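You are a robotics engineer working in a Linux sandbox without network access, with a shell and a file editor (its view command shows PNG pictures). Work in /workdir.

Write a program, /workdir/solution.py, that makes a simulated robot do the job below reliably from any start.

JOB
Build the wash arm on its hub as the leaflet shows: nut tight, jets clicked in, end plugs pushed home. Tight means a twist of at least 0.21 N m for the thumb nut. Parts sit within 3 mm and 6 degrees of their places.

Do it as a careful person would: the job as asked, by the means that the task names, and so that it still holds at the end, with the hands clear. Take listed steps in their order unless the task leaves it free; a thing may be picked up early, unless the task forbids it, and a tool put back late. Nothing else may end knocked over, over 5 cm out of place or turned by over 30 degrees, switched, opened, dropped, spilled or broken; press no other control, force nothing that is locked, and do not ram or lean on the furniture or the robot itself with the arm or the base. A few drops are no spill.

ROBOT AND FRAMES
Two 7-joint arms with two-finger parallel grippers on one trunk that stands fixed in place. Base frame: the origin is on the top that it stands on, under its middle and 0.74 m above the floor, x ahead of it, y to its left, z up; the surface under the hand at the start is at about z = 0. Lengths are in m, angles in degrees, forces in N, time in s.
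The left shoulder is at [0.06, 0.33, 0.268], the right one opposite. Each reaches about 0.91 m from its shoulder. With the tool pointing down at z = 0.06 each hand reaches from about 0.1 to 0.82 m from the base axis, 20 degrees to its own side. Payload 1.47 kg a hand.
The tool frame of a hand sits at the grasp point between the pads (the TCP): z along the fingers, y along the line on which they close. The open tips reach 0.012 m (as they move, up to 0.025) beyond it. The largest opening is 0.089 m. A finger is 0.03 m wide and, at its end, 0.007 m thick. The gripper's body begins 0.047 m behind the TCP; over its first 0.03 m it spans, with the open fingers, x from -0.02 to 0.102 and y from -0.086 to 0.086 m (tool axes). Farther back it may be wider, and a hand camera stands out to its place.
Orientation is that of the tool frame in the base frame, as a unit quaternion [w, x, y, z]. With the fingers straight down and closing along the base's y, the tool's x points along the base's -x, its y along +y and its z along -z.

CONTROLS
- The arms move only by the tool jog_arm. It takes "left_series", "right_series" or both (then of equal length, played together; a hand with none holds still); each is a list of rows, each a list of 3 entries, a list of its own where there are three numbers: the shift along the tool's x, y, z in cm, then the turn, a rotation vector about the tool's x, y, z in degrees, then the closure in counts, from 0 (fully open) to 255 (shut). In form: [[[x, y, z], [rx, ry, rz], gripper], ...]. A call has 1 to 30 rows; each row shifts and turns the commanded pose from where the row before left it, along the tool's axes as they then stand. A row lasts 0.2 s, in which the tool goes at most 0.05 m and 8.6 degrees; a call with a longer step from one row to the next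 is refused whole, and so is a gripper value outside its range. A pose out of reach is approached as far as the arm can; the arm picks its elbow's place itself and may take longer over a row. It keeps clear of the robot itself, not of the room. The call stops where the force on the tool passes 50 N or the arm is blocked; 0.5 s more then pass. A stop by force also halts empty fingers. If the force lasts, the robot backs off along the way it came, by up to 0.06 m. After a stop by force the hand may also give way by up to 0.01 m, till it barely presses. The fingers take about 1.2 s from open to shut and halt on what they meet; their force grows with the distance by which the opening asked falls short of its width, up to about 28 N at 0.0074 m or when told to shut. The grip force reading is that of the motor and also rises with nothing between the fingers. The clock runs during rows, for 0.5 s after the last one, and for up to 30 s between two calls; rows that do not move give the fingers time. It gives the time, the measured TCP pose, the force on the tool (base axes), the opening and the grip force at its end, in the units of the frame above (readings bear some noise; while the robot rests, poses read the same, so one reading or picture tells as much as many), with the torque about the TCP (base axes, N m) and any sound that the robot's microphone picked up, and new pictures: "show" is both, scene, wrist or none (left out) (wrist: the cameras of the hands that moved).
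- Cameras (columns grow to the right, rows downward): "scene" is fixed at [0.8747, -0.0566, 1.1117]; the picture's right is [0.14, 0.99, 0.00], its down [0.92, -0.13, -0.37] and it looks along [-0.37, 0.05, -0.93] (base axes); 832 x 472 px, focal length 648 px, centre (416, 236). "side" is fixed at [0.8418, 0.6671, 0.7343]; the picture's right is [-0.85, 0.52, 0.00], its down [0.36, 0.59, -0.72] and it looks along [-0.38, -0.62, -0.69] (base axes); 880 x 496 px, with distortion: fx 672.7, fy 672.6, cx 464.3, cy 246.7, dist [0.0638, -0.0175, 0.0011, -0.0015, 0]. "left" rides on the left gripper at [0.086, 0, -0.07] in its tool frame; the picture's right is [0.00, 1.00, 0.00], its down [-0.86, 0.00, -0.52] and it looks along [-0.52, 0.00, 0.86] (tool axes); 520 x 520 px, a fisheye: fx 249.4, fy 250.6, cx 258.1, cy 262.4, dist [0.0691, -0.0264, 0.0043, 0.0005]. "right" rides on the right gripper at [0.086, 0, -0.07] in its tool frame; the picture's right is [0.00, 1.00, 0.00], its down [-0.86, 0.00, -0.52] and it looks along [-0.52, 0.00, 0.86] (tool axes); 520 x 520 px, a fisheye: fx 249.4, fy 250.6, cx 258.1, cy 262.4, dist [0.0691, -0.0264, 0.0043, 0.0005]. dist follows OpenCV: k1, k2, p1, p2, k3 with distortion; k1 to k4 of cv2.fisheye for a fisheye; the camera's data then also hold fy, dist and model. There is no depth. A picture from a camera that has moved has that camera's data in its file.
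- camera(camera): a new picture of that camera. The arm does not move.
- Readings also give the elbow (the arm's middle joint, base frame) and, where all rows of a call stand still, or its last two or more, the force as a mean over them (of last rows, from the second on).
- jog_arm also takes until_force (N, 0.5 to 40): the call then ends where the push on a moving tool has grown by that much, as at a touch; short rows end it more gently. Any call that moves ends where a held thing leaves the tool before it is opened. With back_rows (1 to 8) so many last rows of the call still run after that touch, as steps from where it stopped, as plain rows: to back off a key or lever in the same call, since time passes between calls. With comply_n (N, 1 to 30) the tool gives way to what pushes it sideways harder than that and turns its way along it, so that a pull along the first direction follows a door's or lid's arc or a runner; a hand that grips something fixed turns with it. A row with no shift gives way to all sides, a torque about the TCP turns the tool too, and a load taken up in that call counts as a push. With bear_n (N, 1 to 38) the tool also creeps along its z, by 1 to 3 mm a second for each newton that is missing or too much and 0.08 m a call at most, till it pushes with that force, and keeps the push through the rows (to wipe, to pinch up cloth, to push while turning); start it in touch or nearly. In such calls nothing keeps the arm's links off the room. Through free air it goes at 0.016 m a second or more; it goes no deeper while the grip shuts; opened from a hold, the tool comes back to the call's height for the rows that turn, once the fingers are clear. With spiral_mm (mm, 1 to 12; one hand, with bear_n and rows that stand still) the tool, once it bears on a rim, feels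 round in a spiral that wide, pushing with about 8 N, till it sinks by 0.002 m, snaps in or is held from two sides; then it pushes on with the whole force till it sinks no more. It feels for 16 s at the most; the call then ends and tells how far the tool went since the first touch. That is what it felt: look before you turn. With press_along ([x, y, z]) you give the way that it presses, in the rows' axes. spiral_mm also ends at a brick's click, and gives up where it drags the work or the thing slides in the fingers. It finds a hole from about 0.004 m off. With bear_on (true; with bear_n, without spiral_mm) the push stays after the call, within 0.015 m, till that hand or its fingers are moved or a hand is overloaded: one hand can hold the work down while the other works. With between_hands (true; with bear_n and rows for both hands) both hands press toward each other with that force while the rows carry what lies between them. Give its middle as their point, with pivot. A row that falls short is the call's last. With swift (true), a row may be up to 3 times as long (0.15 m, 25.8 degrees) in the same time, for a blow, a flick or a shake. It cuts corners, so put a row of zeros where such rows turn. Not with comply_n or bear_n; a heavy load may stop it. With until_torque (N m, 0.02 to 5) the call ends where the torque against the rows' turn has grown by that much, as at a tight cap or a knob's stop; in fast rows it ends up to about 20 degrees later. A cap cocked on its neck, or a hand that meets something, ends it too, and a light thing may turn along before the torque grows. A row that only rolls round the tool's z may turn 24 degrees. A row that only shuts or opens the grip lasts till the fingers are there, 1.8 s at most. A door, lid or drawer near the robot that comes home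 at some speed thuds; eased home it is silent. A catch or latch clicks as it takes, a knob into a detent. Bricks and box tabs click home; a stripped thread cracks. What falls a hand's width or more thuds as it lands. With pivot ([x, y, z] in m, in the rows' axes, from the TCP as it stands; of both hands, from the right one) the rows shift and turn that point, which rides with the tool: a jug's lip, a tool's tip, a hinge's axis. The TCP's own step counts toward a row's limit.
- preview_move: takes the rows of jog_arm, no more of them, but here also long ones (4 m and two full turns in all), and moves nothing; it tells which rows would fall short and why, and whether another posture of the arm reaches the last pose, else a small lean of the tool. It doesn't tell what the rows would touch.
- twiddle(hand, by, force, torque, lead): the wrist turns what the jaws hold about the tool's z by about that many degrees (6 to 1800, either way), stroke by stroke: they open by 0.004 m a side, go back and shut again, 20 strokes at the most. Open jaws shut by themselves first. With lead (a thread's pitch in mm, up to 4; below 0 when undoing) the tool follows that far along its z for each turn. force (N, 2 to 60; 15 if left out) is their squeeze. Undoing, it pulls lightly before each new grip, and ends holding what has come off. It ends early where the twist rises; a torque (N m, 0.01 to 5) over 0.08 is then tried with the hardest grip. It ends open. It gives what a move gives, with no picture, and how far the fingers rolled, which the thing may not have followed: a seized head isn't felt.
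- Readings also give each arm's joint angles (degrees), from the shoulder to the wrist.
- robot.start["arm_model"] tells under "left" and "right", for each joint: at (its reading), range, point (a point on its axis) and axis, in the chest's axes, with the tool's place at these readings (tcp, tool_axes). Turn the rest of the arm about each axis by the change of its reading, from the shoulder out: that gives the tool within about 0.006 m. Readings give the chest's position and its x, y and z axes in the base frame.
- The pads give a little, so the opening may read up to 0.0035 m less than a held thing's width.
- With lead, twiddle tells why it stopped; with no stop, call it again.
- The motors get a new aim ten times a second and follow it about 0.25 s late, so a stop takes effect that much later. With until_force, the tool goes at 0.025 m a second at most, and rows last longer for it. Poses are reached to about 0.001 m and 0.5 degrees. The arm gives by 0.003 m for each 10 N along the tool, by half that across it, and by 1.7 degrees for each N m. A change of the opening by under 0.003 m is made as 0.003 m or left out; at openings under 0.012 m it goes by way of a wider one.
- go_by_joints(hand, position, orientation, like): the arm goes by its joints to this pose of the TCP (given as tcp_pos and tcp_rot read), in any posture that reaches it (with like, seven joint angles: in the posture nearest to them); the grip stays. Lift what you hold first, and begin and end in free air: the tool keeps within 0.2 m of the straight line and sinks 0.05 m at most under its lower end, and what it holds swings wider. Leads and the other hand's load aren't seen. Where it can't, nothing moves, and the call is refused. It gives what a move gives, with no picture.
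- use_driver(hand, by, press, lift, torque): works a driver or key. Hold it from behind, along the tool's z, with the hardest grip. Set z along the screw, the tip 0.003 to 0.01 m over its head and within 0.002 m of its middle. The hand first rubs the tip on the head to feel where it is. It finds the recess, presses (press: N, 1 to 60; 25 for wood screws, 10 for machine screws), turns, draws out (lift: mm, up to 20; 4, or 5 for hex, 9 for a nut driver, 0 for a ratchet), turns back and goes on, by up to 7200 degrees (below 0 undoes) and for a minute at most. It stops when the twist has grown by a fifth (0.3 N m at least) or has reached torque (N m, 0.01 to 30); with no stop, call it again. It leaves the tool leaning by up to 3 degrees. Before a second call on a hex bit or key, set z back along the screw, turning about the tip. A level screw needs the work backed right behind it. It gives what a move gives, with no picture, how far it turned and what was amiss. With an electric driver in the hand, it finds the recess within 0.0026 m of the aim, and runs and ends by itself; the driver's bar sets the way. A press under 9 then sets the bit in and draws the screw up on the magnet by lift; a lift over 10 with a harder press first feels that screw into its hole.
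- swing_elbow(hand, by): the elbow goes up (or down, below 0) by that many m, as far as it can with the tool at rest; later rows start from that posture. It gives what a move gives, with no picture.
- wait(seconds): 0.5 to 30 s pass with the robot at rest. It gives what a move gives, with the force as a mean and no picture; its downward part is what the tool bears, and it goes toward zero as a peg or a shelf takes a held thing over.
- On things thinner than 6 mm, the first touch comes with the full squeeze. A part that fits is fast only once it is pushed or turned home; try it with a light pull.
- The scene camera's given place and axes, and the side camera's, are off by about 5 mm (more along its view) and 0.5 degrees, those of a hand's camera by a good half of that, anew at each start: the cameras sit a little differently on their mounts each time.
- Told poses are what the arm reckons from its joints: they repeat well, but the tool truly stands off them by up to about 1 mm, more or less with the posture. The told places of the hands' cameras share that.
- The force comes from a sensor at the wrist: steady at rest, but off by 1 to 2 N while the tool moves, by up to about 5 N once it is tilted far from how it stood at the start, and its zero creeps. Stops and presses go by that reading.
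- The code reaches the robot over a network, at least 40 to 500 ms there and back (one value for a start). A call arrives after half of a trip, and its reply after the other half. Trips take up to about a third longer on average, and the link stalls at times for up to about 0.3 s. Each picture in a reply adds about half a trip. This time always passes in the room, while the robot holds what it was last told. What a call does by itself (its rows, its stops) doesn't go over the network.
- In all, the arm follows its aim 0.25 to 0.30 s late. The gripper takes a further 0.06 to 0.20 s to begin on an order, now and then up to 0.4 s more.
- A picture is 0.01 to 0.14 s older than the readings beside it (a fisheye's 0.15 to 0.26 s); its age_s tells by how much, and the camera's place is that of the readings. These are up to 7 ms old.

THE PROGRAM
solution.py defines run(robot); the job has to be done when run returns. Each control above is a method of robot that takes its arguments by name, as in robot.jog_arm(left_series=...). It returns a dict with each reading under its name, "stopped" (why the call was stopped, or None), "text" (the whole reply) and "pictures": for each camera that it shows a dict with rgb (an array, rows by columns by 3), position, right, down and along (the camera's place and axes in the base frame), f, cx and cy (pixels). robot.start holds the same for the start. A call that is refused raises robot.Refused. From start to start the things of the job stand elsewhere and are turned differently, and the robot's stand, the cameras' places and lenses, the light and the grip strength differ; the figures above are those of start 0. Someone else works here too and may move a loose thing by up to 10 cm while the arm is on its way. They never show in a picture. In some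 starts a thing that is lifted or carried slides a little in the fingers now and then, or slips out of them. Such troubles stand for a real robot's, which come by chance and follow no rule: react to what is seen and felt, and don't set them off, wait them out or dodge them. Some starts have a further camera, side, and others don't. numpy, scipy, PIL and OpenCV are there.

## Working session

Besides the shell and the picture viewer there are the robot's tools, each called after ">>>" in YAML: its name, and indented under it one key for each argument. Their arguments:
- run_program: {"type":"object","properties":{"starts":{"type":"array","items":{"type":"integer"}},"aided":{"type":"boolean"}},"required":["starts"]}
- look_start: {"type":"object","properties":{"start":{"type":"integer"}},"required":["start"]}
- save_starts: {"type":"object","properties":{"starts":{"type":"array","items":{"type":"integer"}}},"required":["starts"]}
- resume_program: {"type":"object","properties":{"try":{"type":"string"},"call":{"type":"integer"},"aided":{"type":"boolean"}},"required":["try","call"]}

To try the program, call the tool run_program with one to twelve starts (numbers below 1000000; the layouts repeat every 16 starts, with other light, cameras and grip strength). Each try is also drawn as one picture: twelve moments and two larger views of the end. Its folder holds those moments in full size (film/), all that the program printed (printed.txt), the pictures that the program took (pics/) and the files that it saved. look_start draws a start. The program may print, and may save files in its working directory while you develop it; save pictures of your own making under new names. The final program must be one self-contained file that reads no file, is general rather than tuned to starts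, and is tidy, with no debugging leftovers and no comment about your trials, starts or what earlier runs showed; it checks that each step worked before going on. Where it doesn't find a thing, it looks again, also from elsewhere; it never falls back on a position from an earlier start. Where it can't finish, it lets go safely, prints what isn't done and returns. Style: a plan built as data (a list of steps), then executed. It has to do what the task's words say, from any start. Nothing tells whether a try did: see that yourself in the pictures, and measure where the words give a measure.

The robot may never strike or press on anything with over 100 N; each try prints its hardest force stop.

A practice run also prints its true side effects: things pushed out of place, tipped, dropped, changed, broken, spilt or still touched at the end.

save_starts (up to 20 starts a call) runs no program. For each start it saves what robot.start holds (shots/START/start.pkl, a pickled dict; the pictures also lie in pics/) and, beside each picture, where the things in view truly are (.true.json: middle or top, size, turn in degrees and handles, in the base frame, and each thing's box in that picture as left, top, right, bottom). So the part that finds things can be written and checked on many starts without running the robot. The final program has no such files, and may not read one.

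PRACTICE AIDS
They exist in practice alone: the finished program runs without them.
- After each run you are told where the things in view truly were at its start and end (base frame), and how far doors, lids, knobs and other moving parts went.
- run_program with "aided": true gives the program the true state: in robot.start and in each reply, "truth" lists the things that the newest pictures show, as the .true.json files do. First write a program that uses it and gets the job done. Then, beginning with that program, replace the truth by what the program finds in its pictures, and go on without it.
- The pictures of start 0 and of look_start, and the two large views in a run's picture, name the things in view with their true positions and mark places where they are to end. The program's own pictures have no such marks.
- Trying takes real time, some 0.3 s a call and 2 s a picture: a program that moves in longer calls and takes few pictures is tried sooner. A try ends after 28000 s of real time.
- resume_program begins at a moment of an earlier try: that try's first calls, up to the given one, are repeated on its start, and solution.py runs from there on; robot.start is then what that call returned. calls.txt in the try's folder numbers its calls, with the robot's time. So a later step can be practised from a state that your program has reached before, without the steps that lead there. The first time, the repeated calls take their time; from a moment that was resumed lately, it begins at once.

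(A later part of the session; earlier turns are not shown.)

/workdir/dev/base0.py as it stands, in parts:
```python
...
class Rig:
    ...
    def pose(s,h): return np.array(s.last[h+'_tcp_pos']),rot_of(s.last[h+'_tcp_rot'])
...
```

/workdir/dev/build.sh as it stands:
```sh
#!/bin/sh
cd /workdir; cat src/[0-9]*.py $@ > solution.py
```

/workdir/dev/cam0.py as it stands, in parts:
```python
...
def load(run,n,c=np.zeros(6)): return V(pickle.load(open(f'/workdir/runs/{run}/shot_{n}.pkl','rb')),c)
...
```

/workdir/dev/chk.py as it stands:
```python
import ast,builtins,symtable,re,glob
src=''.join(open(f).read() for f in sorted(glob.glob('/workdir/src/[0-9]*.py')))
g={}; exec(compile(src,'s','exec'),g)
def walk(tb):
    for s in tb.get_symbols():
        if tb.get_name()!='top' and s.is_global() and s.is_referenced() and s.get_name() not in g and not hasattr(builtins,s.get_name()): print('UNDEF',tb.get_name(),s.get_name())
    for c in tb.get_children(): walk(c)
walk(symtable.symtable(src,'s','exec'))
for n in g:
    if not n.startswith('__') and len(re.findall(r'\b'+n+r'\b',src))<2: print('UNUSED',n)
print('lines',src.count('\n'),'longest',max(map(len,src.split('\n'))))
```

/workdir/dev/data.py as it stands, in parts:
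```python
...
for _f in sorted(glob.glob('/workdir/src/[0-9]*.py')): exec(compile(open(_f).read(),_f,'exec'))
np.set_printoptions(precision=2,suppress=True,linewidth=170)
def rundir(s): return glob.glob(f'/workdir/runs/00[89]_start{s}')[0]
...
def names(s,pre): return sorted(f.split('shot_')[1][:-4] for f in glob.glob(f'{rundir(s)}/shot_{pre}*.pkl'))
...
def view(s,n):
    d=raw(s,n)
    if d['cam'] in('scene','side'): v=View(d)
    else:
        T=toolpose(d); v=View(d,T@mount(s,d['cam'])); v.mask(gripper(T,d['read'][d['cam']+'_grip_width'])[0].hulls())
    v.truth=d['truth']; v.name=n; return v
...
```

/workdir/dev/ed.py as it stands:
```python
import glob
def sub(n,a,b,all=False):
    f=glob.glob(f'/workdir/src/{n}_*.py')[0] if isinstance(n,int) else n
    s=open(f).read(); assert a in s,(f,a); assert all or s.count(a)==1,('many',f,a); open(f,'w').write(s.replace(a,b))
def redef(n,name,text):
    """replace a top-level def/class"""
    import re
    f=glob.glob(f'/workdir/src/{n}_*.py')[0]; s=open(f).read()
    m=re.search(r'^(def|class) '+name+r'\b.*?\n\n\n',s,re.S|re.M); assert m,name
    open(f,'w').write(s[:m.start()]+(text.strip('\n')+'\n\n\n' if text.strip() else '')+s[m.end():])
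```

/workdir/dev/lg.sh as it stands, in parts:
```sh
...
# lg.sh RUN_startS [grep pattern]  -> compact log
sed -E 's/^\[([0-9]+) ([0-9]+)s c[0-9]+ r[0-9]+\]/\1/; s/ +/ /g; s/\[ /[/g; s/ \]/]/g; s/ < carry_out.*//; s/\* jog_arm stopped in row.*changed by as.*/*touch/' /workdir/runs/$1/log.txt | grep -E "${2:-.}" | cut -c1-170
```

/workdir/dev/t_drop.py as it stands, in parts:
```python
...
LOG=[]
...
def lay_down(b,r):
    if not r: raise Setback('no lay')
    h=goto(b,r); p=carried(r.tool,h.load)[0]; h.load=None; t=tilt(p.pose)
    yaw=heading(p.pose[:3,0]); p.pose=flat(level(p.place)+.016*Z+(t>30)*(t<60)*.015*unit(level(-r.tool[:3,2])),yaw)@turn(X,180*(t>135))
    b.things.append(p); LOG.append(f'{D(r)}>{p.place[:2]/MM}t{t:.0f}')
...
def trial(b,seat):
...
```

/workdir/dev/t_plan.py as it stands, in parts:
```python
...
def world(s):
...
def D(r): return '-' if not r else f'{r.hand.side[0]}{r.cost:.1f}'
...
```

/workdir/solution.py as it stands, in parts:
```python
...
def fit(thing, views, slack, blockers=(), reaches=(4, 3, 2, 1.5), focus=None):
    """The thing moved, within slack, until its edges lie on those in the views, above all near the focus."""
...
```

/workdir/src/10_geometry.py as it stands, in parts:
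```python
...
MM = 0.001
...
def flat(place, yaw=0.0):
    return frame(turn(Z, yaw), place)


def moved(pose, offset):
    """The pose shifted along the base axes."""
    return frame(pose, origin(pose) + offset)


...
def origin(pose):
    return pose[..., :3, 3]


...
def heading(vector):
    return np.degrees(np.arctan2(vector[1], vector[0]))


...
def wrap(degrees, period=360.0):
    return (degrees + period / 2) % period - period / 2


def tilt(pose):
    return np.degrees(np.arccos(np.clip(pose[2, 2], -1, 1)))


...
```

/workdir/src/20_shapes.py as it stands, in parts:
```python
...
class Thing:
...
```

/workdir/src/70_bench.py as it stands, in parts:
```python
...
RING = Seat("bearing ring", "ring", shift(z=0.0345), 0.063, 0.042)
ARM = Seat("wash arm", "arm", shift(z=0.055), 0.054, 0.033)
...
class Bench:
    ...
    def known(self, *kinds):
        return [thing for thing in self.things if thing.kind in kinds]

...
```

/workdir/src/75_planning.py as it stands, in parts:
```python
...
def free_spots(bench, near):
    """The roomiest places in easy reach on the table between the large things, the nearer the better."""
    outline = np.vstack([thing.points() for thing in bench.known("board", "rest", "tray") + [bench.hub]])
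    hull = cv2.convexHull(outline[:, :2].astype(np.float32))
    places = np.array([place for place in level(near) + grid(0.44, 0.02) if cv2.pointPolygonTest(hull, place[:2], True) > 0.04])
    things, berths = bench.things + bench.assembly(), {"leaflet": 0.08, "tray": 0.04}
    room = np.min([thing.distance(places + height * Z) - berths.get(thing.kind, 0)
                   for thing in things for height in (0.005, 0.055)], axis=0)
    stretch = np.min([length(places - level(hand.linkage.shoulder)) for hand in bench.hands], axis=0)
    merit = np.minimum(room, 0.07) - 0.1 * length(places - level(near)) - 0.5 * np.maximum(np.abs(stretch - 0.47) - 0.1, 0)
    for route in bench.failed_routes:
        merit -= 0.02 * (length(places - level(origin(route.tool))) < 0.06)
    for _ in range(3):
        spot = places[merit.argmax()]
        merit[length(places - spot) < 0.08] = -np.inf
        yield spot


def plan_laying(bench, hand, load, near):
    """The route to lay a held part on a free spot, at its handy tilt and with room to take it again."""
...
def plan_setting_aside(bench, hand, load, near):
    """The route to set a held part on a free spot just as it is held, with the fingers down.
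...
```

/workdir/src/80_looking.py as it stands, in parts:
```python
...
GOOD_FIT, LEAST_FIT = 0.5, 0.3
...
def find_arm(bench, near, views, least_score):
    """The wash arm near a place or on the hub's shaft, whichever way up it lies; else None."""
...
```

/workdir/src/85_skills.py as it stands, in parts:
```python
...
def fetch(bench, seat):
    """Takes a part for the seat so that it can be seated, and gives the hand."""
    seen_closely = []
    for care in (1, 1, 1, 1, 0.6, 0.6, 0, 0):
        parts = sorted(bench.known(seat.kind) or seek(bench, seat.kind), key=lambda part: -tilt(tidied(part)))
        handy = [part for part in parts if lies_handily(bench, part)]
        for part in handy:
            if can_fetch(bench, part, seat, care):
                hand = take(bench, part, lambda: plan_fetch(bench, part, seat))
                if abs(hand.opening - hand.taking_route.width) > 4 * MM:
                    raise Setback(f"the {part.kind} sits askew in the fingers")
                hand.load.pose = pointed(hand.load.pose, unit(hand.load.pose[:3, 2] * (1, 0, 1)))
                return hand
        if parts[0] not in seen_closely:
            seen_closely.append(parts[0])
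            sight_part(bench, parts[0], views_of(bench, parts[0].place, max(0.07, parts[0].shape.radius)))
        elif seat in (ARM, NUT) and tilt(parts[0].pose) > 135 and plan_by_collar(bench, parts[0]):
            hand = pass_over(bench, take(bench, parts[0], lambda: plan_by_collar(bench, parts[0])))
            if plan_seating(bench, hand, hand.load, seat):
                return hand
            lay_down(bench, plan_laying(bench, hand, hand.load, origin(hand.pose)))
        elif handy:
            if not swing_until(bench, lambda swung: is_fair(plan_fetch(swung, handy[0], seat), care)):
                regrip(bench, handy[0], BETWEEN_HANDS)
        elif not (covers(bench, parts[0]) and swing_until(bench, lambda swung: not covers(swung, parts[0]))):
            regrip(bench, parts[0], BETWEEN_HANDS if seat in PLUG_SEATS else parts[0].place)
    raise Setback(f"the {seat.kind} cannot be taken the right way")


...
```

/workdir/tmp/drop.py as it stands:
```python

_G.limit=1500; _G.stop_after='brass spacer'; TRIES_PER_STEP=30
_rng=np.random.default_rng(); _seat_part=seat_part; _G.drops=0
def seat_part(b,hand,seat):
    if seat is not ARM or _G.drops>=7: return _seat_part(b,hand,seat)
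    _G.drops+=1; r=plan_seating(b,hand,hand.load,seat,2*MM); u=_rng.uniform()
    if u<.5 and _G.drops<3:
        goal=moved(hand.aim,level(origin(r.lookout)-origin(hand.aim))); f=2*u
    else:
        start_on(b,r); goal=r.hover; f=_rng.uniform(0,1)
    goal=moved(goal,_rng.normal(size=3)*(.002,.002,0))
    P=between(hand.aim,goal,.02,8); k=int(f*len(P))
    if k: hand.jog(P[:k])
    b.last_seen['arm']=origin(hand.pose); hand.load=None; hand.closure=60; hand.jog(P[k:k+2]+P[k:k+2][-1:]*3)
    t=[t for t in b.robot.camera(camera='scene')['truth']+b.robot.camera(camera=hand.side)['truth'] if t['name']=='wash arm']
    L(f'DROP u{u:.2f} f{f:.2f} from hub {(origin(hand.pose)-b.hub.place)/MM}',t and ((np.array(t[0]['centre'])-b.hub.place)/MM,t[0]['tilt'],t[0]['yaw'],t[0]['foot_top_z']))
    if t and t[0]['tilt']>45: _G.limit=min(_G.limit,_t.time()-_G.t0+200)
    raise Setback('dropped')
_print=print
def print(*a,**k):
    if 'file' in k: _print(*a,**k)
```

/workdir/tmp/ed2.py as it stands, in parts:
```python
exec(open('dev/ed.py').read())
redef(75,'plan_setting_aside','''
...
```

View /workdir/tmp/a.png

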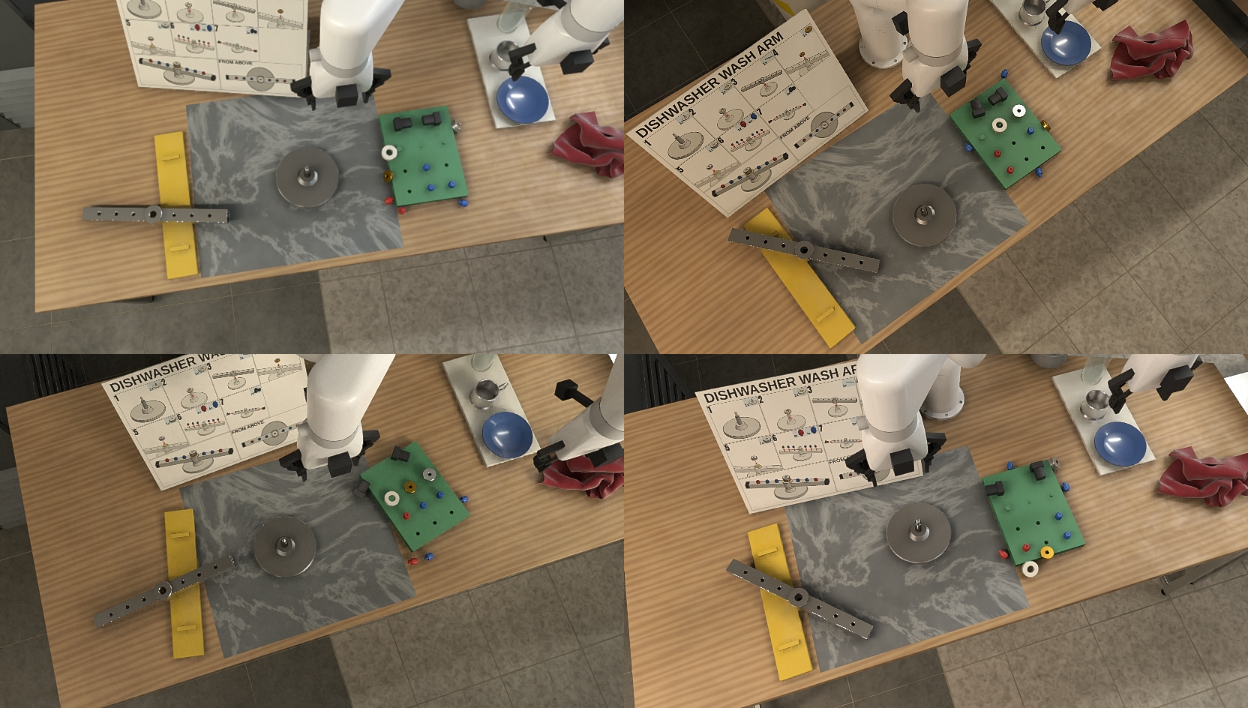

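```bash
cd /workdir && export OMP_NUM_THREADS=1 OPENBLAS_NUM_THREADS=1 && python3 - <<'EOF'
exec(open('/workdir/dev/t_drop.py').read().split("if __name__")[0])
for f in ('1_5','1_10','1_21','2_15'):
    s,T=pickle.load(open(f'tmp/dropped_{f}.pkl','rb')); b=world(s); b.things=[Thing(*t) for t in T]; b.short[RING]=0
    trial(b,ARM); h=b.hands[0]; print(s,LOG,origin(h.pose)/MM)
    for near in (origin(h.pose),BETWEEN_HANDS):
        print([x[:2]/MM for x in free_spots(b,near)],D(plan_laying(b,h,h.load,near)),D(plan_setting_aside(b,h,h.load,near)))
EOF
```

```text
11 ['r1.8@0', 'Mr1.0', 'Ml1.4', '[no lay]'] [491. -29. 312.]
[array([ 471., -369.]), array([ 351., -109.]), array([ 411., -429.])] - -
[array([ 450., -380.]), array([ 410., -100.]), array([ 330., -100.])] l1.5 l0.5
15 ['r1.8@0', 'Mr1.5', 'Ml1.4', '[no lay]'] [388. -54. 320.]
[array([448., -94.]), array([ 468., -374.]), array([368., -94.])] - -
[array([450., -80.]), array([ 450., -360.]), array([ 370., -100.])] - l0.8
10 ['r1.8@0', 'Mr1.0', 'Ml1.4', '[no lay]'] [385. -74. 337.]
[array([425., -94.]), array([ 445., -374.]), array([325., -94.])] - -
[array([450., -80.]), array([ 370., -100.]), array([ 470., -360.])] l3.0 l0.8
3 ['r2.1@0', 'Mr1.6', 'Ml1.4', '[no lay]'] [387. -61. 326.]
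[array([447., -81.]), array([ 487., -381.]), array([ 327., -101.])] - l0.8
[array([450., -80.]), array([ 490., -380.]), array([ 410., -360.])] l1.6 l0.8
```

```bash
cd /workdir && export OMP_NUM_THREADS=1 OPENBLAS_NUM_THREADS=1 && python3 - <<'EOF'
exec(open('dev/ed.py').read())
sub(85,'lay_down(bench, plan_laying(bench, hand, hand.load, origin(hand.pose)))','lay_down(bench, plan_setting_aside(bench, hand, hand.load, BETWEEN_HANDS))')
sub(75,'''    for _ in range(3):
        spot = places''','''    for _ in range(5):
        spot = places''')
EOF
(python3 dev/t_drop.py 3 150 '(3,10,11,13,15)' > tmp/d1.txt 2>&1 &) ; python3 dev/t_drop.py 4 150 '(3,10,11,13,15)' > tmp/d2.txt 2>&1; sleep 10; cat tmp/d1.txt tmp/d2.txt | wc -l; grep -h -e FAIL -e r180 tmp/d1.txt tmp/d2.txt | cut -c1-200 | head -24
```

```text
65
4 ok   3 r180 [ 578. -686.   16.] h-105 hub[ 442. -502.]: r1.9@-0 Mr1.5 Ml1.4 l0.8>[450. -80.]t0 r0.9@0 Sr0.4 5s
7 ok   11 r180 [ 507. -672.   25.] h105 hub[ 433. -567.]: r1.8@0 Mr1.4 Ml1.4 l0.5>[ 330. -100.]t0 r1.1@0 Sr0.4 7s
14 ok   10 r180 [ 610. -491.   21.] h34 hub[ 484. -496.]: r1.8@0 Mr1.0 Ml1.4 l0.8>[450. -80.]t0 r0.8@0 Sr0.3 5s
19 ok   3 r180 [ 415. -566.   26.] h-22 hub[ 442. -502.]: r5.5@-40 r0.3>[ 345. -588.]t180 r1.5@0 Mr1.4 Ml1.4 l0.8>[450. -80.]t0 r0.9@0 Sr0.4 6s
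21 ok   11 r180 [ 425. -692.   25.] h160 hub[ 433. -567.]: r1.8@0 Mr1.1 Ml1.4 l0.5>[ 330. -100.]t0 r1.1@0 Sr0.4 7s
22 ok   3 r180 [ 592. -666.   16.] h-83 hub[ 442. -502.]: r1.8@0 Mr1.4 Ml1.4 l0.8>[450. -80.]t0 r0.9@0 Sr0.4 5s
26 ok   3 r180 [ 397. -519.   26.] h97 hub[ 442. -502.]: r5.5@-40 r0.2>[ 347. -581.]t180 r1.6@0 Mr1.4 Ml1.4 l0.8>[450. -80.]t0 r0.9@0 Sr0.3 5s
29 ok   3 r180 [ 481. -591.   21.] h-35 hub[ 442. -502.]: r1.8@0 Mr1.3 Ml1.4 l0.8>[450. -80.]t0 r0.9@0 Sr0.4 5s
30 ok   15 r180 [ 338. -483.   26.] h-94 hub[ 403. -489.]: r5.9@-40 r0.4>[ 399. -353.]t180 r1.7@0 Mr1.3 Ml1.4 l0.8>[450. -80.]t0 r1.0@0 Sr0.4 4s
34 ok   13 r180 [ 477. -718.   25.] h69 hub[ 418. -581.]: r1.8@0 Mr1.5 Ml1.4 l0.8>[450. -80.]t0 r0.9@0 Sr0.4 7s
14 ok   11 r180 [ 528. -753.   21.] h103 hub[ 433. -567.]: r1.8@0 Mr1.4 Ml1.4 l0.5>[ 330. -100.]t0 r1.1@0 Sr0.4 8s
17 ok   13 r180 [ 483. -700.   25.] h-83 hub[ 418. -581.]: r1.8@0 Mr1.4 Ml1.4 l0.8>[450. -80.]t0 r0.9@0 Sr0.4 9s
21 ok   11 r180 [ 390. -533.   26.] h-127 hub[ 433. -567.]: r5.7@-40 r0.4>[ 391. -423.]t180 r1.4@0 Mr1.0 Ml1.4 l0.5>[ 330. -100.]t0 r1.1@0 Sr0.4 8s
22 ok   11 r180 [ 436. -699.   25.] h134 hub[ 433. -567.]: r1.8@0 Mr1.2 Ml1.4 l0.5>[ 330. -100.]t0 r1.1@-0 Sr0.4 7s
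26 ok   10 r180 [ 426. -668.   25.] h-63 hub[ 484. -496.]: r1.8@0 Mr1.3 Ml1.4 l0.8>[450. -80.]t0 r0.8@0 Sr0.3 4s
28 ok   3 r180 [ 316. -553.   16.] h81 hub[ 442. -502.]: r2.1@0 Mr1.5 Ml1.4 l0.8>[450. -80.]t0 r0.9@0 Sr0.3 5s
31 ok   10 r180 [ 435. -471.   26.] h58 hub[ 484. -496.]: r5.6@-40 r0.5>[ 345. -610.]t180 r1.4@0 Mr1.0 Ml1.4 l0.8>[450. -80.]t0 r0.8@0 Sr0.3 5s
```

```bash
cd /workdir && export OMP_NUM_THREADS=1 OPENBLAS_NUM_THREADS=1 && cat > tmp/a5.py <<'EOF'
exec(open('/workdir/dev/t_plan.py').read().split("def travel")[0])
for s in range(int(sys.argv[1]),16,2):
    b=world(s); a=b.known('arm')[0]; N=names(s,'arm')
    V=[view(s,n) for n in N]; t=[x for v in V for x in v.truth if x['name']=='wash arm'][0]
    a.pose=moved(a.pose,np.array((.004,-.003,0))); t0=time.time(); out=[]
    for vs in (V[:1],V[:2],V[1:]):
        f=find_arm(b,a.place,vs,LEAST_FIT)
        out.append('None' if not f else f'e{(f.place-t["centre"])/MM} t{tilt(f.pose):.0f} r{heading(f.pose[2,2:0:-1]):.0f} y{wrap(heading(f.pose[:3,0])-t["yaw"],180):.1f} s{f.score:.2f}')
    print(s,'T',t['tilt'],'|',' | '.join(out),f'{time.time()-t0:.0f}s',flush=True)
EOF
sed -i 's/^np.set_printoptions(precision=2/np.set_printoptions(precision=1/' dev/data.py
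(python3 tmp/a5.py 0 > tmp/d3.txt 2>&1 &) ; python3 tmp/a5.py 1 > tmp/d4.txt 2>&1; sleep 10; cat tmp/d3.txt tmp/d4.txt
```

```text
0 T 7 | e[ 0.9 -0.4 -1.3] t6 r4 y-0.1 s0.95 | e[0.2 0.3 0.2] t6 r4 y-0.0 s0.91 | e[0.4 0.4 0.1] t6 r5 y-0.0 s0.82 8s
2 T 6 | e[ 1.6 -1.  -0.8] t5 r3 y0.1 s0.94 | e[ 0.5 -0.3  0.7] t6 r3 y0.2 s0.85 | e[ 0.4 -0.3  0. ] t6 r4 y0.2 s0.92 9s
4 T 0 | e[ 2.1 -0.2 -1.2] t1 r0 y0.3 s0.79 | e[ 2.7 -0.4 -0.8] t1 r0 y0.0 s0.75 | e[ 4.2  0.1 -2.8] t1 r-0 y-0.2 s0.71 9s
6 T 5 | e[ 1.4 -0.6 -1.7] t4 r0 y-0.2 s0.95 | e[ 0.6 -0.2 -0.5] t5 r0 y0.0 s0.94 | e[ 0.7 -0.  -0.5] t5 r0 y0.0 s0.91 9s
8 T 0 | e[ 1.1 -0.3  0.7] t0 r0 y0.4 s0.91 | e[ 1.2 -0.7 -0.9] t1 r-0 y0.3 s0.73 | e[ 0.6 -0.5  0.2] t0 r-0 y0.3 s0.70 8s
10 T 7 | e[ 0.4 -1.3 -1.2] t7 r-6 y-0.1 s0.86 | e[ 0.4 -1.2 -1.9] t7 r-6 y-0.1 s0.84 | e[ 0.4 -0.6 -0.5] t7 r-6 y-0.1 s0.78 8s
12 T 0 | e[-0.9  0.  -0.1] t0 r-0 y0.1 s0.93 | e[-0.8 -0.  -0.1] t0 r0 y0.1 s0.92 | e[-0.3  0.1 -0.1] t0 r-0 y-0.0 s0.86 8s
14 T 0 | e[ 1.6 -2.4 -2.8] t5 r-5 y-0.1 s0.79 | e[ 0.1 -0.6 -0.1] t1 r1 y-0.2 s0.74 | e[ 1.5 -0.1 -2.3] t1 r-1 y-0.3 s0.75 8s
1 T 5 | e[ 1.1  0.2 -0.5] t5 r0 y-0.3 s0.88 | e[ 1.2  0.1 -0.4] t5 r0 y-0.2 s0.85 | e[1.1 0.2 0. ] t5 r0 y-0.2 s0.84 8s
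3 T 5 | e[ 1.4 -0.4  0. ] t7 r-5 y-0.5 s0.85 | e[ 0.2 -0.2  0.1] t5 r0 y-0.5 s0.85 | e[-0.6  0.7  0.6] t4 r0 y-0.4 s0.62 8s
5 T 0 | e[-0.5 -0.6 -1.4] t1 r-1 y-0.6 s0.97 | e[-0.4 -0.4 -1.1] t0 r0 y-0.7 s0.91 | e[-0.2 -0.2 -1. ] t0 r-0 y-0.7 s0.82 8s
7 T 0 | e[ 0.7  0.  -0.2] t0 r0 y0.3 s0.95 | e[ 0.7  0.1 -0.2] t1 r-1 y0.3 s0.94 | e[ 0.7  0.1 -0.2] t0 r-0 y0.3 s0.90 8s
9 T 0 | e[ 0.6  0.5 -0.4] t1 r-1 y-0.1 s0.80 | e[0.3 1.2 0.4] t0 r0 y-0.0 s0.73 | e[0.2 1.2 0. ] t0 r-0 y0.1 s0.72 9s
11 T 5 | e[-1.6 -1.2 -0.9] t4 r1 y0.4 s0.74 | e[-1.5 -0.8 -0.1] t5 r-2 y0.4 s0.81 | e[-1.3 -1.1 -0.4] t5 r-2 y0.3 s0.88 8s
13 T 8 | e[-0.4  0.1 -0.4] t8 r7 y0.3 s0.93 | e[ 0.   0.3 -0.3] t7 r6 y0.3 s0.90 | e[ 0.2  0.2 -0. ] t8 r6 y0.3 s0.85 8s
15 T 6 | e[ 0.5 -0.4 -1.2] t6 r5 y0.1 s0.80 | e[ 0.6 -0.2 -0.7] t6 r5 y0.2 s0.81 | e[ 0.6 -0.4 -0.7] t6 r-5 y0.2 s0.85 8s
```

```bash
cd /workdir && grep -n -A14 "^def sight_part" snap/036/80_looking.py; export OMP_NUM_THREADS=1 OPENBLAS_NUM_THREADS=1 && cat > tmp/a5.py <<'EOF'
exec(open('/workdir/dev/t_plan.py').read().split("def travel")[0])
for s in range(int(sys.argv[1]),16,2):
    b=world(s); a=b.known('arm')[0]; N=names(s,'arm')
    V=[view(s,n) for n in N]; t=[x for v in V for x in v.truth if x['name']=='wash arm'][0]
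    a.pose=moved(a.pose,np.array((.004,-.003,0))); t0=time.time(); out=[]
    for vs in (V[:2],V[1:]):
        f=find_arm(b,a.place,vs,LEAST_FIT); g=fit(f,vs,[5*MM]*3+[.05]*3)
        out.append(' '.join(f'{(x.place-t["centre"])@flat(np.zeros(3),t["yaw"])[:3,:3]/MM}' for x in(f,g)))
    print(s,' | '.join(out),flush=True)
EOF
(python3 tmp/a5.py 0 > tmp/d3.txt 2>&1 &) ; python3 tmp/a5.py 1 > tmp/d4.txt 2>&1; sleep 8; cat tmp/d3.txt tmp/d4.txt
```

```text
253:def sight_part(bench, part, views):
254-    """Updates where a loose part lies, and the boards beside it."""
255-    bench.last_seen[part.kind] = part.place
256-    hide_work(bench, views)
257-    for board in bench.known("board") + [thing for thing in bench.known("tray", "rest") if thing.distance(part.place) < 0.05]:
258-        refit(board, views)
259-    found = find_arm_again(part, views) if part.kind == "arm" else find_again(bench, part, views)
260-    if not found:
261-        bench.things.remove(part)
262-        raise Setback(f"the {part.kind} is not where it was")
263-    part.pose, part.score = found.pose, found.score
264-
265-
266-def fit_work(bench, views):
267-    """The hub with all that is on it, as the views show it; a single view also shows if it was moved far."""
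0 [0.4 0.  0.2] [ 0.4 -0.   0.2] | [ 0.6 -0.1  0.1] [ 0.5 -0.   0.4]
2 [ 0.  -0.6  0.7] [ 0.  -0.5  0.7] | [ 0.  -0.5  0. ] [-0.1 -0.4  0.1]
4 [-2.5 -1.  -0.8] [-2.1 -0.9 -0.5] | [-3.5 -2.3 -2.8] [-2.3 -1.4 -0.6]
6 [-0.   0.6 -0.5] [ 0.   0.7 -0.4] | [-0.3  0.6 -0.5] [-0.2  0.6 -0.5]
8 [ 1.   0.9 -0.9] [ 0.9  1.  -1.1] | [0.7 0.4 0.2] [0.7 0.6 0. ]
10 [-0.5 -1.1 -1.9] [-0.3 -1.  -1.6] | [-0.1 -0.8 -0.5] [-0.1 -0.8 -0.6]
12 [-0.1 -0.8 -0.1] [-0.2 -0.8  0.1] | [-0.1 -0.3 -0.1] [-0.1 -0.3 -0.1]
14 [-0.3  0.5 -0.1] [-0.4  0.6 -0.3] | [-1.5 -0.4 -2.3] [-0.4 -0.4 -1.4]
1 [-0.1  1.2 -0.4] [-0.3  1.2 -0.4] | [-0.1  1.1  0. ] [-0.4  1.1  0.1]
3 [-0.2 -0.3  0.1] [ 0.  -0.3  0.1] | [0.6 0.7 0.6] [ 0.3  0.4 -0. ]
5 [ 0.6 -0.  -1.1] [ 0.6  0.  -1.1] | [ 0.2 -0.  -1. ] [ 0.4  0.  -1. ]
7 [-0.2 -0.7 -0.2] [-0.2 -0.7 -0.1] | [-0.2 -0.7 -0.2] [-0.1 -0.7 -0.2]
9 [-0.4  1.1  0.4] [-0.1  1.3  0.2] | [-0.5  1.1  0. ] [-0.2  1.1 -0.1]
11 [-0.6  1.6 -0.1] [-0.7  1.5 -0.2] | [-1.   1.4 -0.4] [-0.9  1.5 -0.2]
13 [ 0.2  0.2 -0.3] [ 0.   0.3 -0.2] | [ 0.2  0.1 -0. ] [0.2 0.1 0. ]
15 [-0.3  0.6 -0.7] [-0.1  0.6 -0.6] | [-0.1  0.7 -0.7] [-0.   0.7 -0.7]
```

```bash
cd /workdir && sed -i '/_G.limit=min/d; s/_G.limit=1500/_G.limit=4500/; s/_G.drops>=7/_G.drops>=3/; s/and _G.drops<3:/and _G.drops<4:/' tmp/drop.py && python3 dev/chk.py && dev/build.sh dev/log.py tmp/drop.py && python3 -c "import solution" && rm -f log.txt full.txt
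```

```text
lines 2374 longest 144
```

>>> run_program:
  starts: [1204,1205,1210,80,83,87]
  aided: true

```text
start 1204: the program ran to its end; ended at 566 s after 212 calls; force stops 0; side effects: none; picture: runs/039_start1204/film.png
truly, at the start (base frame, m): wash arm hub middle [0.535, 0.021, 0.047], turned 169.0 degrees; bearing ring middle [0.46, 0.275, 0.023], turned 90.0 degrees; wash arm middle [0.498, -0.268, 0.026], turned 149.0 degrees; end plug middle [0.4, 0.295, 0.029], turned -90.0 degrees; end plug middle [0.4, 0.365, 0.029], turned 90.0 degrees; brass spacer middle [0.46, 0.33, 0.022], turned 90.0 degrees; blue jet middle [0.565, 0.33, 0.021], turned 90.0 degrees; blue jet middle [0.515, 0.33, 0.021], turned 90.0 degrees; red jet middle [0.565, 0.28, 0.021], turned 90.0 degrees; blue jet middle [0.515, 0.38, 0.021], turned 90.0 degrees; blue jet middle [0.526, 0.424, 0.008], turned -179.0 degrees; red jet middle [0.535, 0.227, 0.008], turned 50.0 degrees; thumb nut middle [0.46, 0.385, 0.027], turned 90.0 degrees; tall coffee glass middle [0.165, 0.62, 0.066], turned 90.0 degrees; wash arm leaflet middle [0.183, -0.044, 0.133], turned 90.0 degrees; glass holder middle [0.26, 0.597, 0.035], turned 90.0 degrees
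truly, at the end (base frame, m): wash arm hub middle [0.535, 0.021, 0.047], turned 169.0 degrees; bearing ring middle [0.535, 0.021, 0.035], turned 93.0 degrees; wash arm middle [0.535, 0.021, 0.055], turned 140.0 degrees; end plug middle [0.4, 0.295, 0.029], turned -90.0 degrees; end plug middle [0.4, 0.365, 0.029], turned 90.0 degrees; brass spacer middle [0.46, 0.33, 0.022], turned 90.0 degrees; blue jet middle [0.565, 0.33, 0.021], turned 90.0 degrees; blue jet middle [0.515, 0.33, 0.021], turned 90.0 degrees; red jet middle [0.565, 0.28, 0.021], turned 90.0 degrees; blue jet middle [0.515, 0.38, 0.021], turned 90.0 degrees; blue jet middle [0.526, 0.424, 0.008], turned -179.0 degrees; red jet middle [0.535, 0.227, 0.008], turned 50.0 degrees; thumb nut middle [0.46, 0.385, 0.027], turned 90.0 degrees; green drying board middle [0.48, 0.33, 0.013], turned 90.0 degrees; wash arm leaflet middle [0.183, -0.044, 0.133], turned 90.0 degrees; yellow drying board middle [0.479, -0.253, 0.008], turned 99.0 degrees

start 1205: the program ran to its end; ended at 1196 s after 354 calls; force stops 0; side effects: none; picture: runs/039_start1205/film.png
truly, at the start (base frame, m): wash arm hub middle [0.451, -0.071, 0.047], turned 14.0 degrees; bearing ring middle [0.46, 0.175, 0.023], turned 90.0 degrees; wash arm middle [0.595, -0.41, 0.026], turned -137.0 degrees; end plug middle [0.407, 0.147, 0.029], turned 6.0 degrees; end plug middle [0.401, 0.284, 0.028], turned 69.0 degrees; brass spacer middle [0.46, 0.23, 0.022], turned 90.0 degrees; blue jet middle [0.565, 0.28, 0.021], turned 131.0 degrees; blue jet middle [0.54, 0.127, 0.008], turned 59.0 degrees; red jet middle [0.671, 0.143, 0.008], turned 5.0 degrees; blue jet middle [0.515, 0.28, 0.021], turned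 90.0 degrees; blue jet middle [0.613, 0.281, 0.008], turned 144.0 degrees; red jet middle [0.606, 0.194, 0.008], turned 71.0 degrees; thumb nut middle [0.46, 0.285, 0.027], turned 90.0 degrees; green drying board middle [0.48, 0.23, 0.013], turned 90.0 degrees; blue saucer middle [0.38, 0.5, 0.018], turned 90.0 degrees; glass holder middle [0.26, 0.497, 0.035], turned 90.0 degrees
truly, at the end (base frame, m): wash arm hub middle [0.451, -0.067, 0.047], turned 15.0 degrees; bearing ring middle [0.451, -0.068, 0.035], turned 91.0 degrees; wash arm middle [0.451, -0.068, 0.055], turned -159.0 degrees; end plug middle [0.407, 0.148, 0.029], turned 6.0 degrees; end plug middle [0.401, 0.284, 0.028], turned 69.0 degrees; brass spacer middle [0.46, 0.23, 0.022], turned 90.0 degrees; blue jet middle [0.565, 0.281, 0.021], turned 131.0 degrees; blue jet middle [0.542, 0.131, 0.008], turned -39.0 degrees; red jet middle [0.671, 0.143, 0.008], turned 5.0 degrees; blue jet middle [0.515, 0.281, 0.021], turned 90.0 degrees; blue jet middle [0.613, 0.281, 0.008], turned 144.0 degrees; red jet middle [0.606, 0.194, 0.008], turned 71.0 degrees; thumb nut middle [0.46, 0.285, 0.027], turned 90.0 degrees; wash arm leaflet middle [0.192, -0.007, 0.133], turned 88.0 degrees; yellow drying board middle [0.51, -0.404, 0.008], turned 75.0 degrees; green drying board middle [0.48, 0.231, 0.013], turned 90.0 degrees

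start 1210: the program ran to its end; ended at 896 s after 300 calls; force stops 0; side effects: none; picture: runs/039_start1210/film.png
truly, at the start (base frame, m): wash arm hub middle [0.483, -0.496, 0.047], turned 92.0 degrees; bearing ring middle [0.41, -0.223, 0.023], turned 167.0 degrees; wash arm middle [0.398, -0.766, 0.025], turned 43.0 degrees; end plug middle [0.344, -0.243, 0.029], turned -18.0 degrees; end plug middle [0.35, -0.185, 0.029], turned 90.0 degrees; brass spacer middle [0.473, -0.127, 0.014], turned 54.0 degrees; blue jet middle [0.558, -0.214, 0.008], turned 160.0 degrees; blue jet middle [0.408, -0.314, 0.008], turned 1.0 degrees; red jet middle [0.515, -0.27, 0.021], turned 90.0 degrees; blue jet middle [0.465, -0.17, 0.021], turned 90.0 degrees; blue jet middle [0.302, -0.122, 0.008], turned -146.0 degrees; red jet middle [0.465, -0.27, 0.021], turned 90.0 degrees; thumb nut middle [0.41, -0.165, 0.027], turned 90.0 degrees; green drying board middle [0.43, -0.22, 0.013], turned 90.0 degrees; blue saucer middle [0.33, 0.05, 0.018], turned 90.0 degrees; glass holder middle [0.21, 0.047, 0.035], turned 90.0 degrees
truly, at the end (base frame, m): wash arm hub middle [0.484, -0.496, 0.047], turned 92.0 degrees; bearing ring middle [0.483, -0.496, 0.035], turned 165.0 degrees; wash arm middle [0.484, -0.496, 0.055], turned 0.0 degrees; end plug middle [0.344, -0.243, 0.029], turned -18.0 degrees; end plug middle [0.35, -0.188, 0.028], turned 90.0 degrees; brass spacer middle [0.473, -0.127, 0.014], turned 54.0 degrees; blue jet middle [0.558, -0.214, 0.008], turned 160.0 degrees; blue jet middle [0.408, -0.314, 0.008], turned 1.0 degrees; red jet middle [0.515, -0.27, 0.021], turned 90.0 degrees; blue jet middle [0.465, -0.171,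 0.021], turned 94.0 degrees; blue jet middle [0.302, -0.122, 0.008], turned -146.0 degrees; red jet middle [0.465, -0.27, 0.021], turned 90.0 degrees; thumb nut middle [0.41, -0.166, 0.027], turned 90.0 degrees; yellow drying board middle [0.431, -0.811, 0.008], turned 94.0 degrees; wash arm leaflet middle [0.105, -0.678, 0.133], turned 96.0 degrees; green drying board middle [0.43, -0.22, 0.013], turned 90.0 degrees

start 80: the program ran to its end; ended at 511 s after 168 calls; force stops 0; side effects: none; picture: runs/039_start80/film.png
truly, at the start (base frame, m): wash arm hub middle [0.425, -0.094, 0.047], turned 121.0 degrees; bearing ring middle [0.461, 0.228, 0.023], turned -36.0 degrees; wash arm middle [0.529, -0.385, 0.025], turned 52.0 degrees; end plug middle [0.4, 0.195, 0.029], turned -90.0 degrees; end plug middle [0.4, 0.265, 0.029], turned 90.0 degrees; brass spacer middle [0.586, 0.138, 0.014], turned -51.0 degrees; blue jet middle [0.565, 0.23, 0.021], turned 90.0 degrees; blue jet middle [0.434, 0.133, 0.008], turned -117.0 degrees; red jet middle [0.565, 0.18, 0.021], turned 90.0 degrees; blue jet middle [0.568, 0.329, 0.008], turned 121.0 degrees; blue jet middle [0.611, 0.298, 0.008], turned -80.0 degrees; red jet middle [0.515, 0.18, 0.021], turned 90.0 degrees; thumb nut middle [0.46, 0.285, 0.027], turned 90.0 degrees; green drying board middle [0.48, 0.23, 0.013], turned 90.0 degrees; blue saucer middle [0.38, 0.5, 0.018], turned 90.0 degrees; wash arm leaflet middle [0.181, -0.032, 0.133], turned 96.0 degrees
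truly, at the end (base frame, m): wash arm hub middle [0.425, -0.094, 0.047], turned 121.0 degrees; bearing ring middle [0.424, -0.094, 0.035], turned -36.0 degrees; wash arm middle [0.424, -0.094, 0.055], turned 120.0 degrees; end plug middle [0.4, 0.195, 0.029], turned -90.0 degrees; end plug middle [0.4, 0.265, 0.029], turned 90.0 degrees; brass spacer middle [0.586, 0.138, 0.014], turned -51.0 degrees; blue jet middle [0.565, 0.23, 0.021], turned 90.0 degrees; blue jet middle [0.434, 0.133, 0.008], turned -117.0 degrees; red jet middle [0.565, 0.18, 0.021], turned 90.0 degrees; blue jet middle [0.568, 0.329, 0.008], turned 121.0 degrees; blue jet middle [0.611, 0.298, 0.008], turned -80.0 degrees; red jet middle [0.515, 0.18, 0.021], turned 90.0 degrees; thumb nut middle [0.46, 0.285, 0.027], turned 90.0 degrees; wash arm leaflet middle [0.18, -0.032, 0.133], turned 96.0 degrees; green drying board middle [0.48, 0.23, 0.013], turned 90.0 degrees; yellow drying board middle [0.466, -0.351, 0.008], turned 100.0 degrees

start 83: the program ran to its end; ended at 3231 s after 941 calls; force stops 0; side effects: none; picture: runs/039_start83/film.png
truly, at the start (base frame, m): wash arm hub middle [0.442, -0.501, 0.047], turned 78.0 degrees; bearing ring middle [0.416, -0.3, 0.023], turned -156.0 degrees; wash arm middle [0.485, -0.86, 0.025], turned 80.0 degrees; end plug middle [0.35, -0.255, 0.029], turned -90.0 degrees; end plug middle [0.35, -0.185, 0.029], turned 90.0 degrees; brass spacer middle [0.471, -0.312, 0.015], turned -76.0 degrees; blue jet middle [0.515, -0.22, 0.021], turned 90.0 degrees; blue jet middle [0.465, -0.22, 0.021], turned 90.0 degrees; red jet middle [0.557, -0.294, 0.011], turned -77.0 degrees; blue jet middle [0.559, -0.15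, 0.008], turned 66.0 degrees; blue jet middle [0.515, -0.17, 0.021], turned 90.0 degrees; red jet middle [0.528, -0.319, 0.008], turned -76.0 degrees; thumb nut middle [0.37, -0.122, 0.013], turned 73.0 degrees; blue saucer middle [0.33, 0.05, 0.018], turned 90.0 degrees; green drying board middle [0.43, -0.22, 0.013], turned 90.0 degrees; glass holder middle [0.21, 0.047, 0.035], turned 90.0 degrees
truly, at the end (base frame, m): wash arm hub middle [0.442, -0.501, 0.047], turned 78.0 degrees; bearing ring middle [0.442, -0.501, 0.035], turned -156.0 degrees; wash arm middle [0.417, -0.641, 0.066], turned 79.0 degrees; end plug middle [0.35, -0.255, 0.029], turned -90.0 degrees; end plug middle [0.35, -0.185, 0.029], turned 90.0 degrees; brass spacer middle [0.471, -0.312, 0.015], turned -76.0 degrees; blue jet middle [0.515, -0.22, 0.021], turned 90.0 degrees; blue jet middle [0.465, -0.22, 0.021], turned 90.0 degrees; red jet middle [0.557, -0.294, 0.011], turned -77.0 degrees; blue jet middle [0.559, -0.15, 0.008], turned 66.0 degrees; blue jet middle [0.515, -0.17, 0.021], turned 90.0 degrees; red jet middle [0.528, -0.319, 0.008], turned -76.0 degrees; thumb nut middle [0.37, -0.122, 0.013], turned 73.0 degrees

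start 87: the program ran to its end; ended at 1719 s after 473 calls; force stops 0; side effects: none; picture: runs/039_start87/film.png
truly, at the start (base frame, m): wash arm hub middle [0.462, 0.073, 0.047], turned -141.0 degrees; bearing ring middle [0.46, 0.275, 0.023], turned 90.0 degrees; wash arm middle [0.406, -0.283, 0.026], turned 116.0 degrees; end plug middle [0.4, 0.295, 0.029], turned -90.0 degrees; end plug middle [0.4, 0.365, 0.029], turned 90.0 degrees; brass spacer middle [0.603, 0.359, 0.014], turned 141.0 degrees; blue jet middle [0.511, 0.229, 0.008], turned 143.0 degrees; blue jet middle [0.515, 0.33, 0.021], turned 90.0 degrees; red jet middle [0.563, 0.236, 0.008], turned -4.0 degrees; blue jet middle [0.368, 0.427, 0.008], turned 73.0 degrees; blue jet middle [0.612, 0.425, 0.008], turned 6.0 degrees; red jet middle [0.515, 0.28, 0.021], turned 90.0 degrees; thumb nut middle [0.481, 0.458, 0.009], turned -131.0 degrees; green drying board middle [0.48, 0.33, 0.013], turned 90.0 degrees; yellow drying board middle [0.476, -0.269, 0.008], turned 99.0 degrees
truly, at the end (base frame, m): wash arm hub middle [0.462, 0.073, 0.047], turned -141.0 degrees; bearing ring middle [0.461, 0.073, 0.035], turned 86.0 degrees; wash arm middle [0.445, 0.211, 0.016], turned -179.0 degrees; end plug middle [0.4, 0.297, 0.028], turned -91.0 degrees; end plug middle [0.4, 0.365, 0.029], turned 90.0 degrees; brass spacer middle [0.603, 0.359, 0.014], turned 142.0 degrees; blue jet middle [0.515, 0.236, 0.008], turned 95.0 degrees; blue jet middle [0.515, 0.33, 0.021], turned 90.0 degrees; red jet middle [0.563, 0.237, 0.008], turned 90.0 degrees; blue jet middle [0.368, 0.427, 0.008], turned 73.0 degrees; blue jet middle [0.612, 0.425, 0.008], turned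 6.0 degrees; red jet middle [0.515, 0.28, 0.021], turned 90.0 degrees; thumb nut middle [0.481, 0.458, 0.009], turned -131.0 degrees
```

```bash
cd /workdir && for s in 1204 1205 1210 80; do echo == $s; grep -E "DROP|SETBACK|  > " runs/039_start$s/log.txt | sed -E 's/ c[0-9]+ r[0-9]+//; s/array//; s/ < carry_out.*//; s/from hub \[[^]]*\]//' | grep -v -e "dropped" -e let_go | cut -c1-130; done
```

```text
== 1204
[78 179s] DROP u0.22 f0.44  (([ -39.8, -178.2,   17. ]), 4, 158.0, [-0.005, 0.04])
[78 179s]   > seek
[95 220s] DROP u0.62 f0.79  (([ -10.8, -179.2,   16. ]), 0, -172.0, [0.0, 0.032])
[96 221s]   > seek
[113 261s] DROP u0.97 f0.70  (([  17.2, -111.2,   21. ]), 90, -155.0, [-0.006, 0.048])
[135 341s]   > find_work
[146 390s]   > seek
[152 427s]   > regrip
[160 455s]   > lay_down
[183 511s]   > pass_over
== 1205
[64 189s] DROP u0.89 f0.98  (([ 0.7,  0.2, 55. ]), 0, -36.0, [0.039, 0.071])
[65 191s]   > seek
[86 247s] DROP u0.56 f0.82  (([-83.3, -82.8,  21. ]), 90, -74.0, [-0.006, 0.048])
[87 250s]   > seek
[103 306s]   > swing_until
[103 306s]   > regrip
[111 338s]   > lay_down
[126 377s]   > regrip
[134 409s]   > lay_down
[146 437s]   > regrip
[154 467s]   > lay_down
[175 525s]   > pass_over
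[198 571s] DROP u0.53 f0.78  (([-41.3,  80.2,  27. ]), 123, -133.0, [-0.008, 0.061])
[220 659s]   > find_work
[231 716s]   > seek
[243 787s] SETBACK no hand can get there < start_on < approach < take < fetch < fit_part
[250 808s] SETBACK no hand can get there < start_on < approach < take < fetch < fit_part
[257 828s] SETBACK no hand can get there < start_on < approach < take < fetch < fit_part
[277 901s]   > find_work
[288 971s]   > seek
[303 1052s]   > swing_until
[303 1052s]   > regrip
[309 1075s] SETBACK the fingers met something on their way to the arm < close_on < take < regrip < fetch < fit_part
[314 1085s]   > regrip
[322 1117s]   > lay_down
== 1210
[57 159s] SETBACK no hand can get there < start_on < approach < take < fetch < fit_part
[73 196s] DROP u0.11 f0.23  (([ -94.1, -211.6,   21. ]), 91, 43.0, [-0.006, 0.049])
[73 196s]   > seek
[80 214s]   > regrip
[88 240s]   > lay_down
[108 285s] DROP u0.24 f0.47  (([-152.1, -145.6,   16. ]), 180, -44.0, [0.0, 0.032])
[127 370s]   > find_work
[149 463s] SETBACK no hand can get there < start_on < approach < take < fetch < fit_part
[161 496s]   > pass_over
[176 524s]   > lay_down
[203 588s] DROP u0.08 f0.16  (([-10.2, 433.5,  21. ]), 90, -13.0, [-0.006, 0.048])
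[203 588s]   > seek
[209 602s]   > regrip
[218 628s] SETBACK things do not stay where they were seen < approach < take < regrip < fetch < fit_part
[238 696s]   > find_work
[253 768s]   > seek
[263 808s]   > regrip
[272 832s]   > lay_down
== 80
[63 168s] DROP u0.55 f0.06  (([ -6.1, -60. ,  29. ]), 0, 40.0, [0.013, 0.045])
[64 170s]   > seek
[80 213s] DROP u0.53 f0.06  (([129.9,  26. ,  21. ]), 90, 137.0, [-0.006, 0.048])
[81 215s]   > seek
[88 233s]   > swing_until
[88 233s]   > regrip
[96 261s]   > lay_down
[116 310s] DROP u0.13 f0.27  (([117.9,  -9. ,  20. ]), 11, 130.0, [-0.006, 0.045])
[136 384s]   > find_work
[147 438s]   > seek
```

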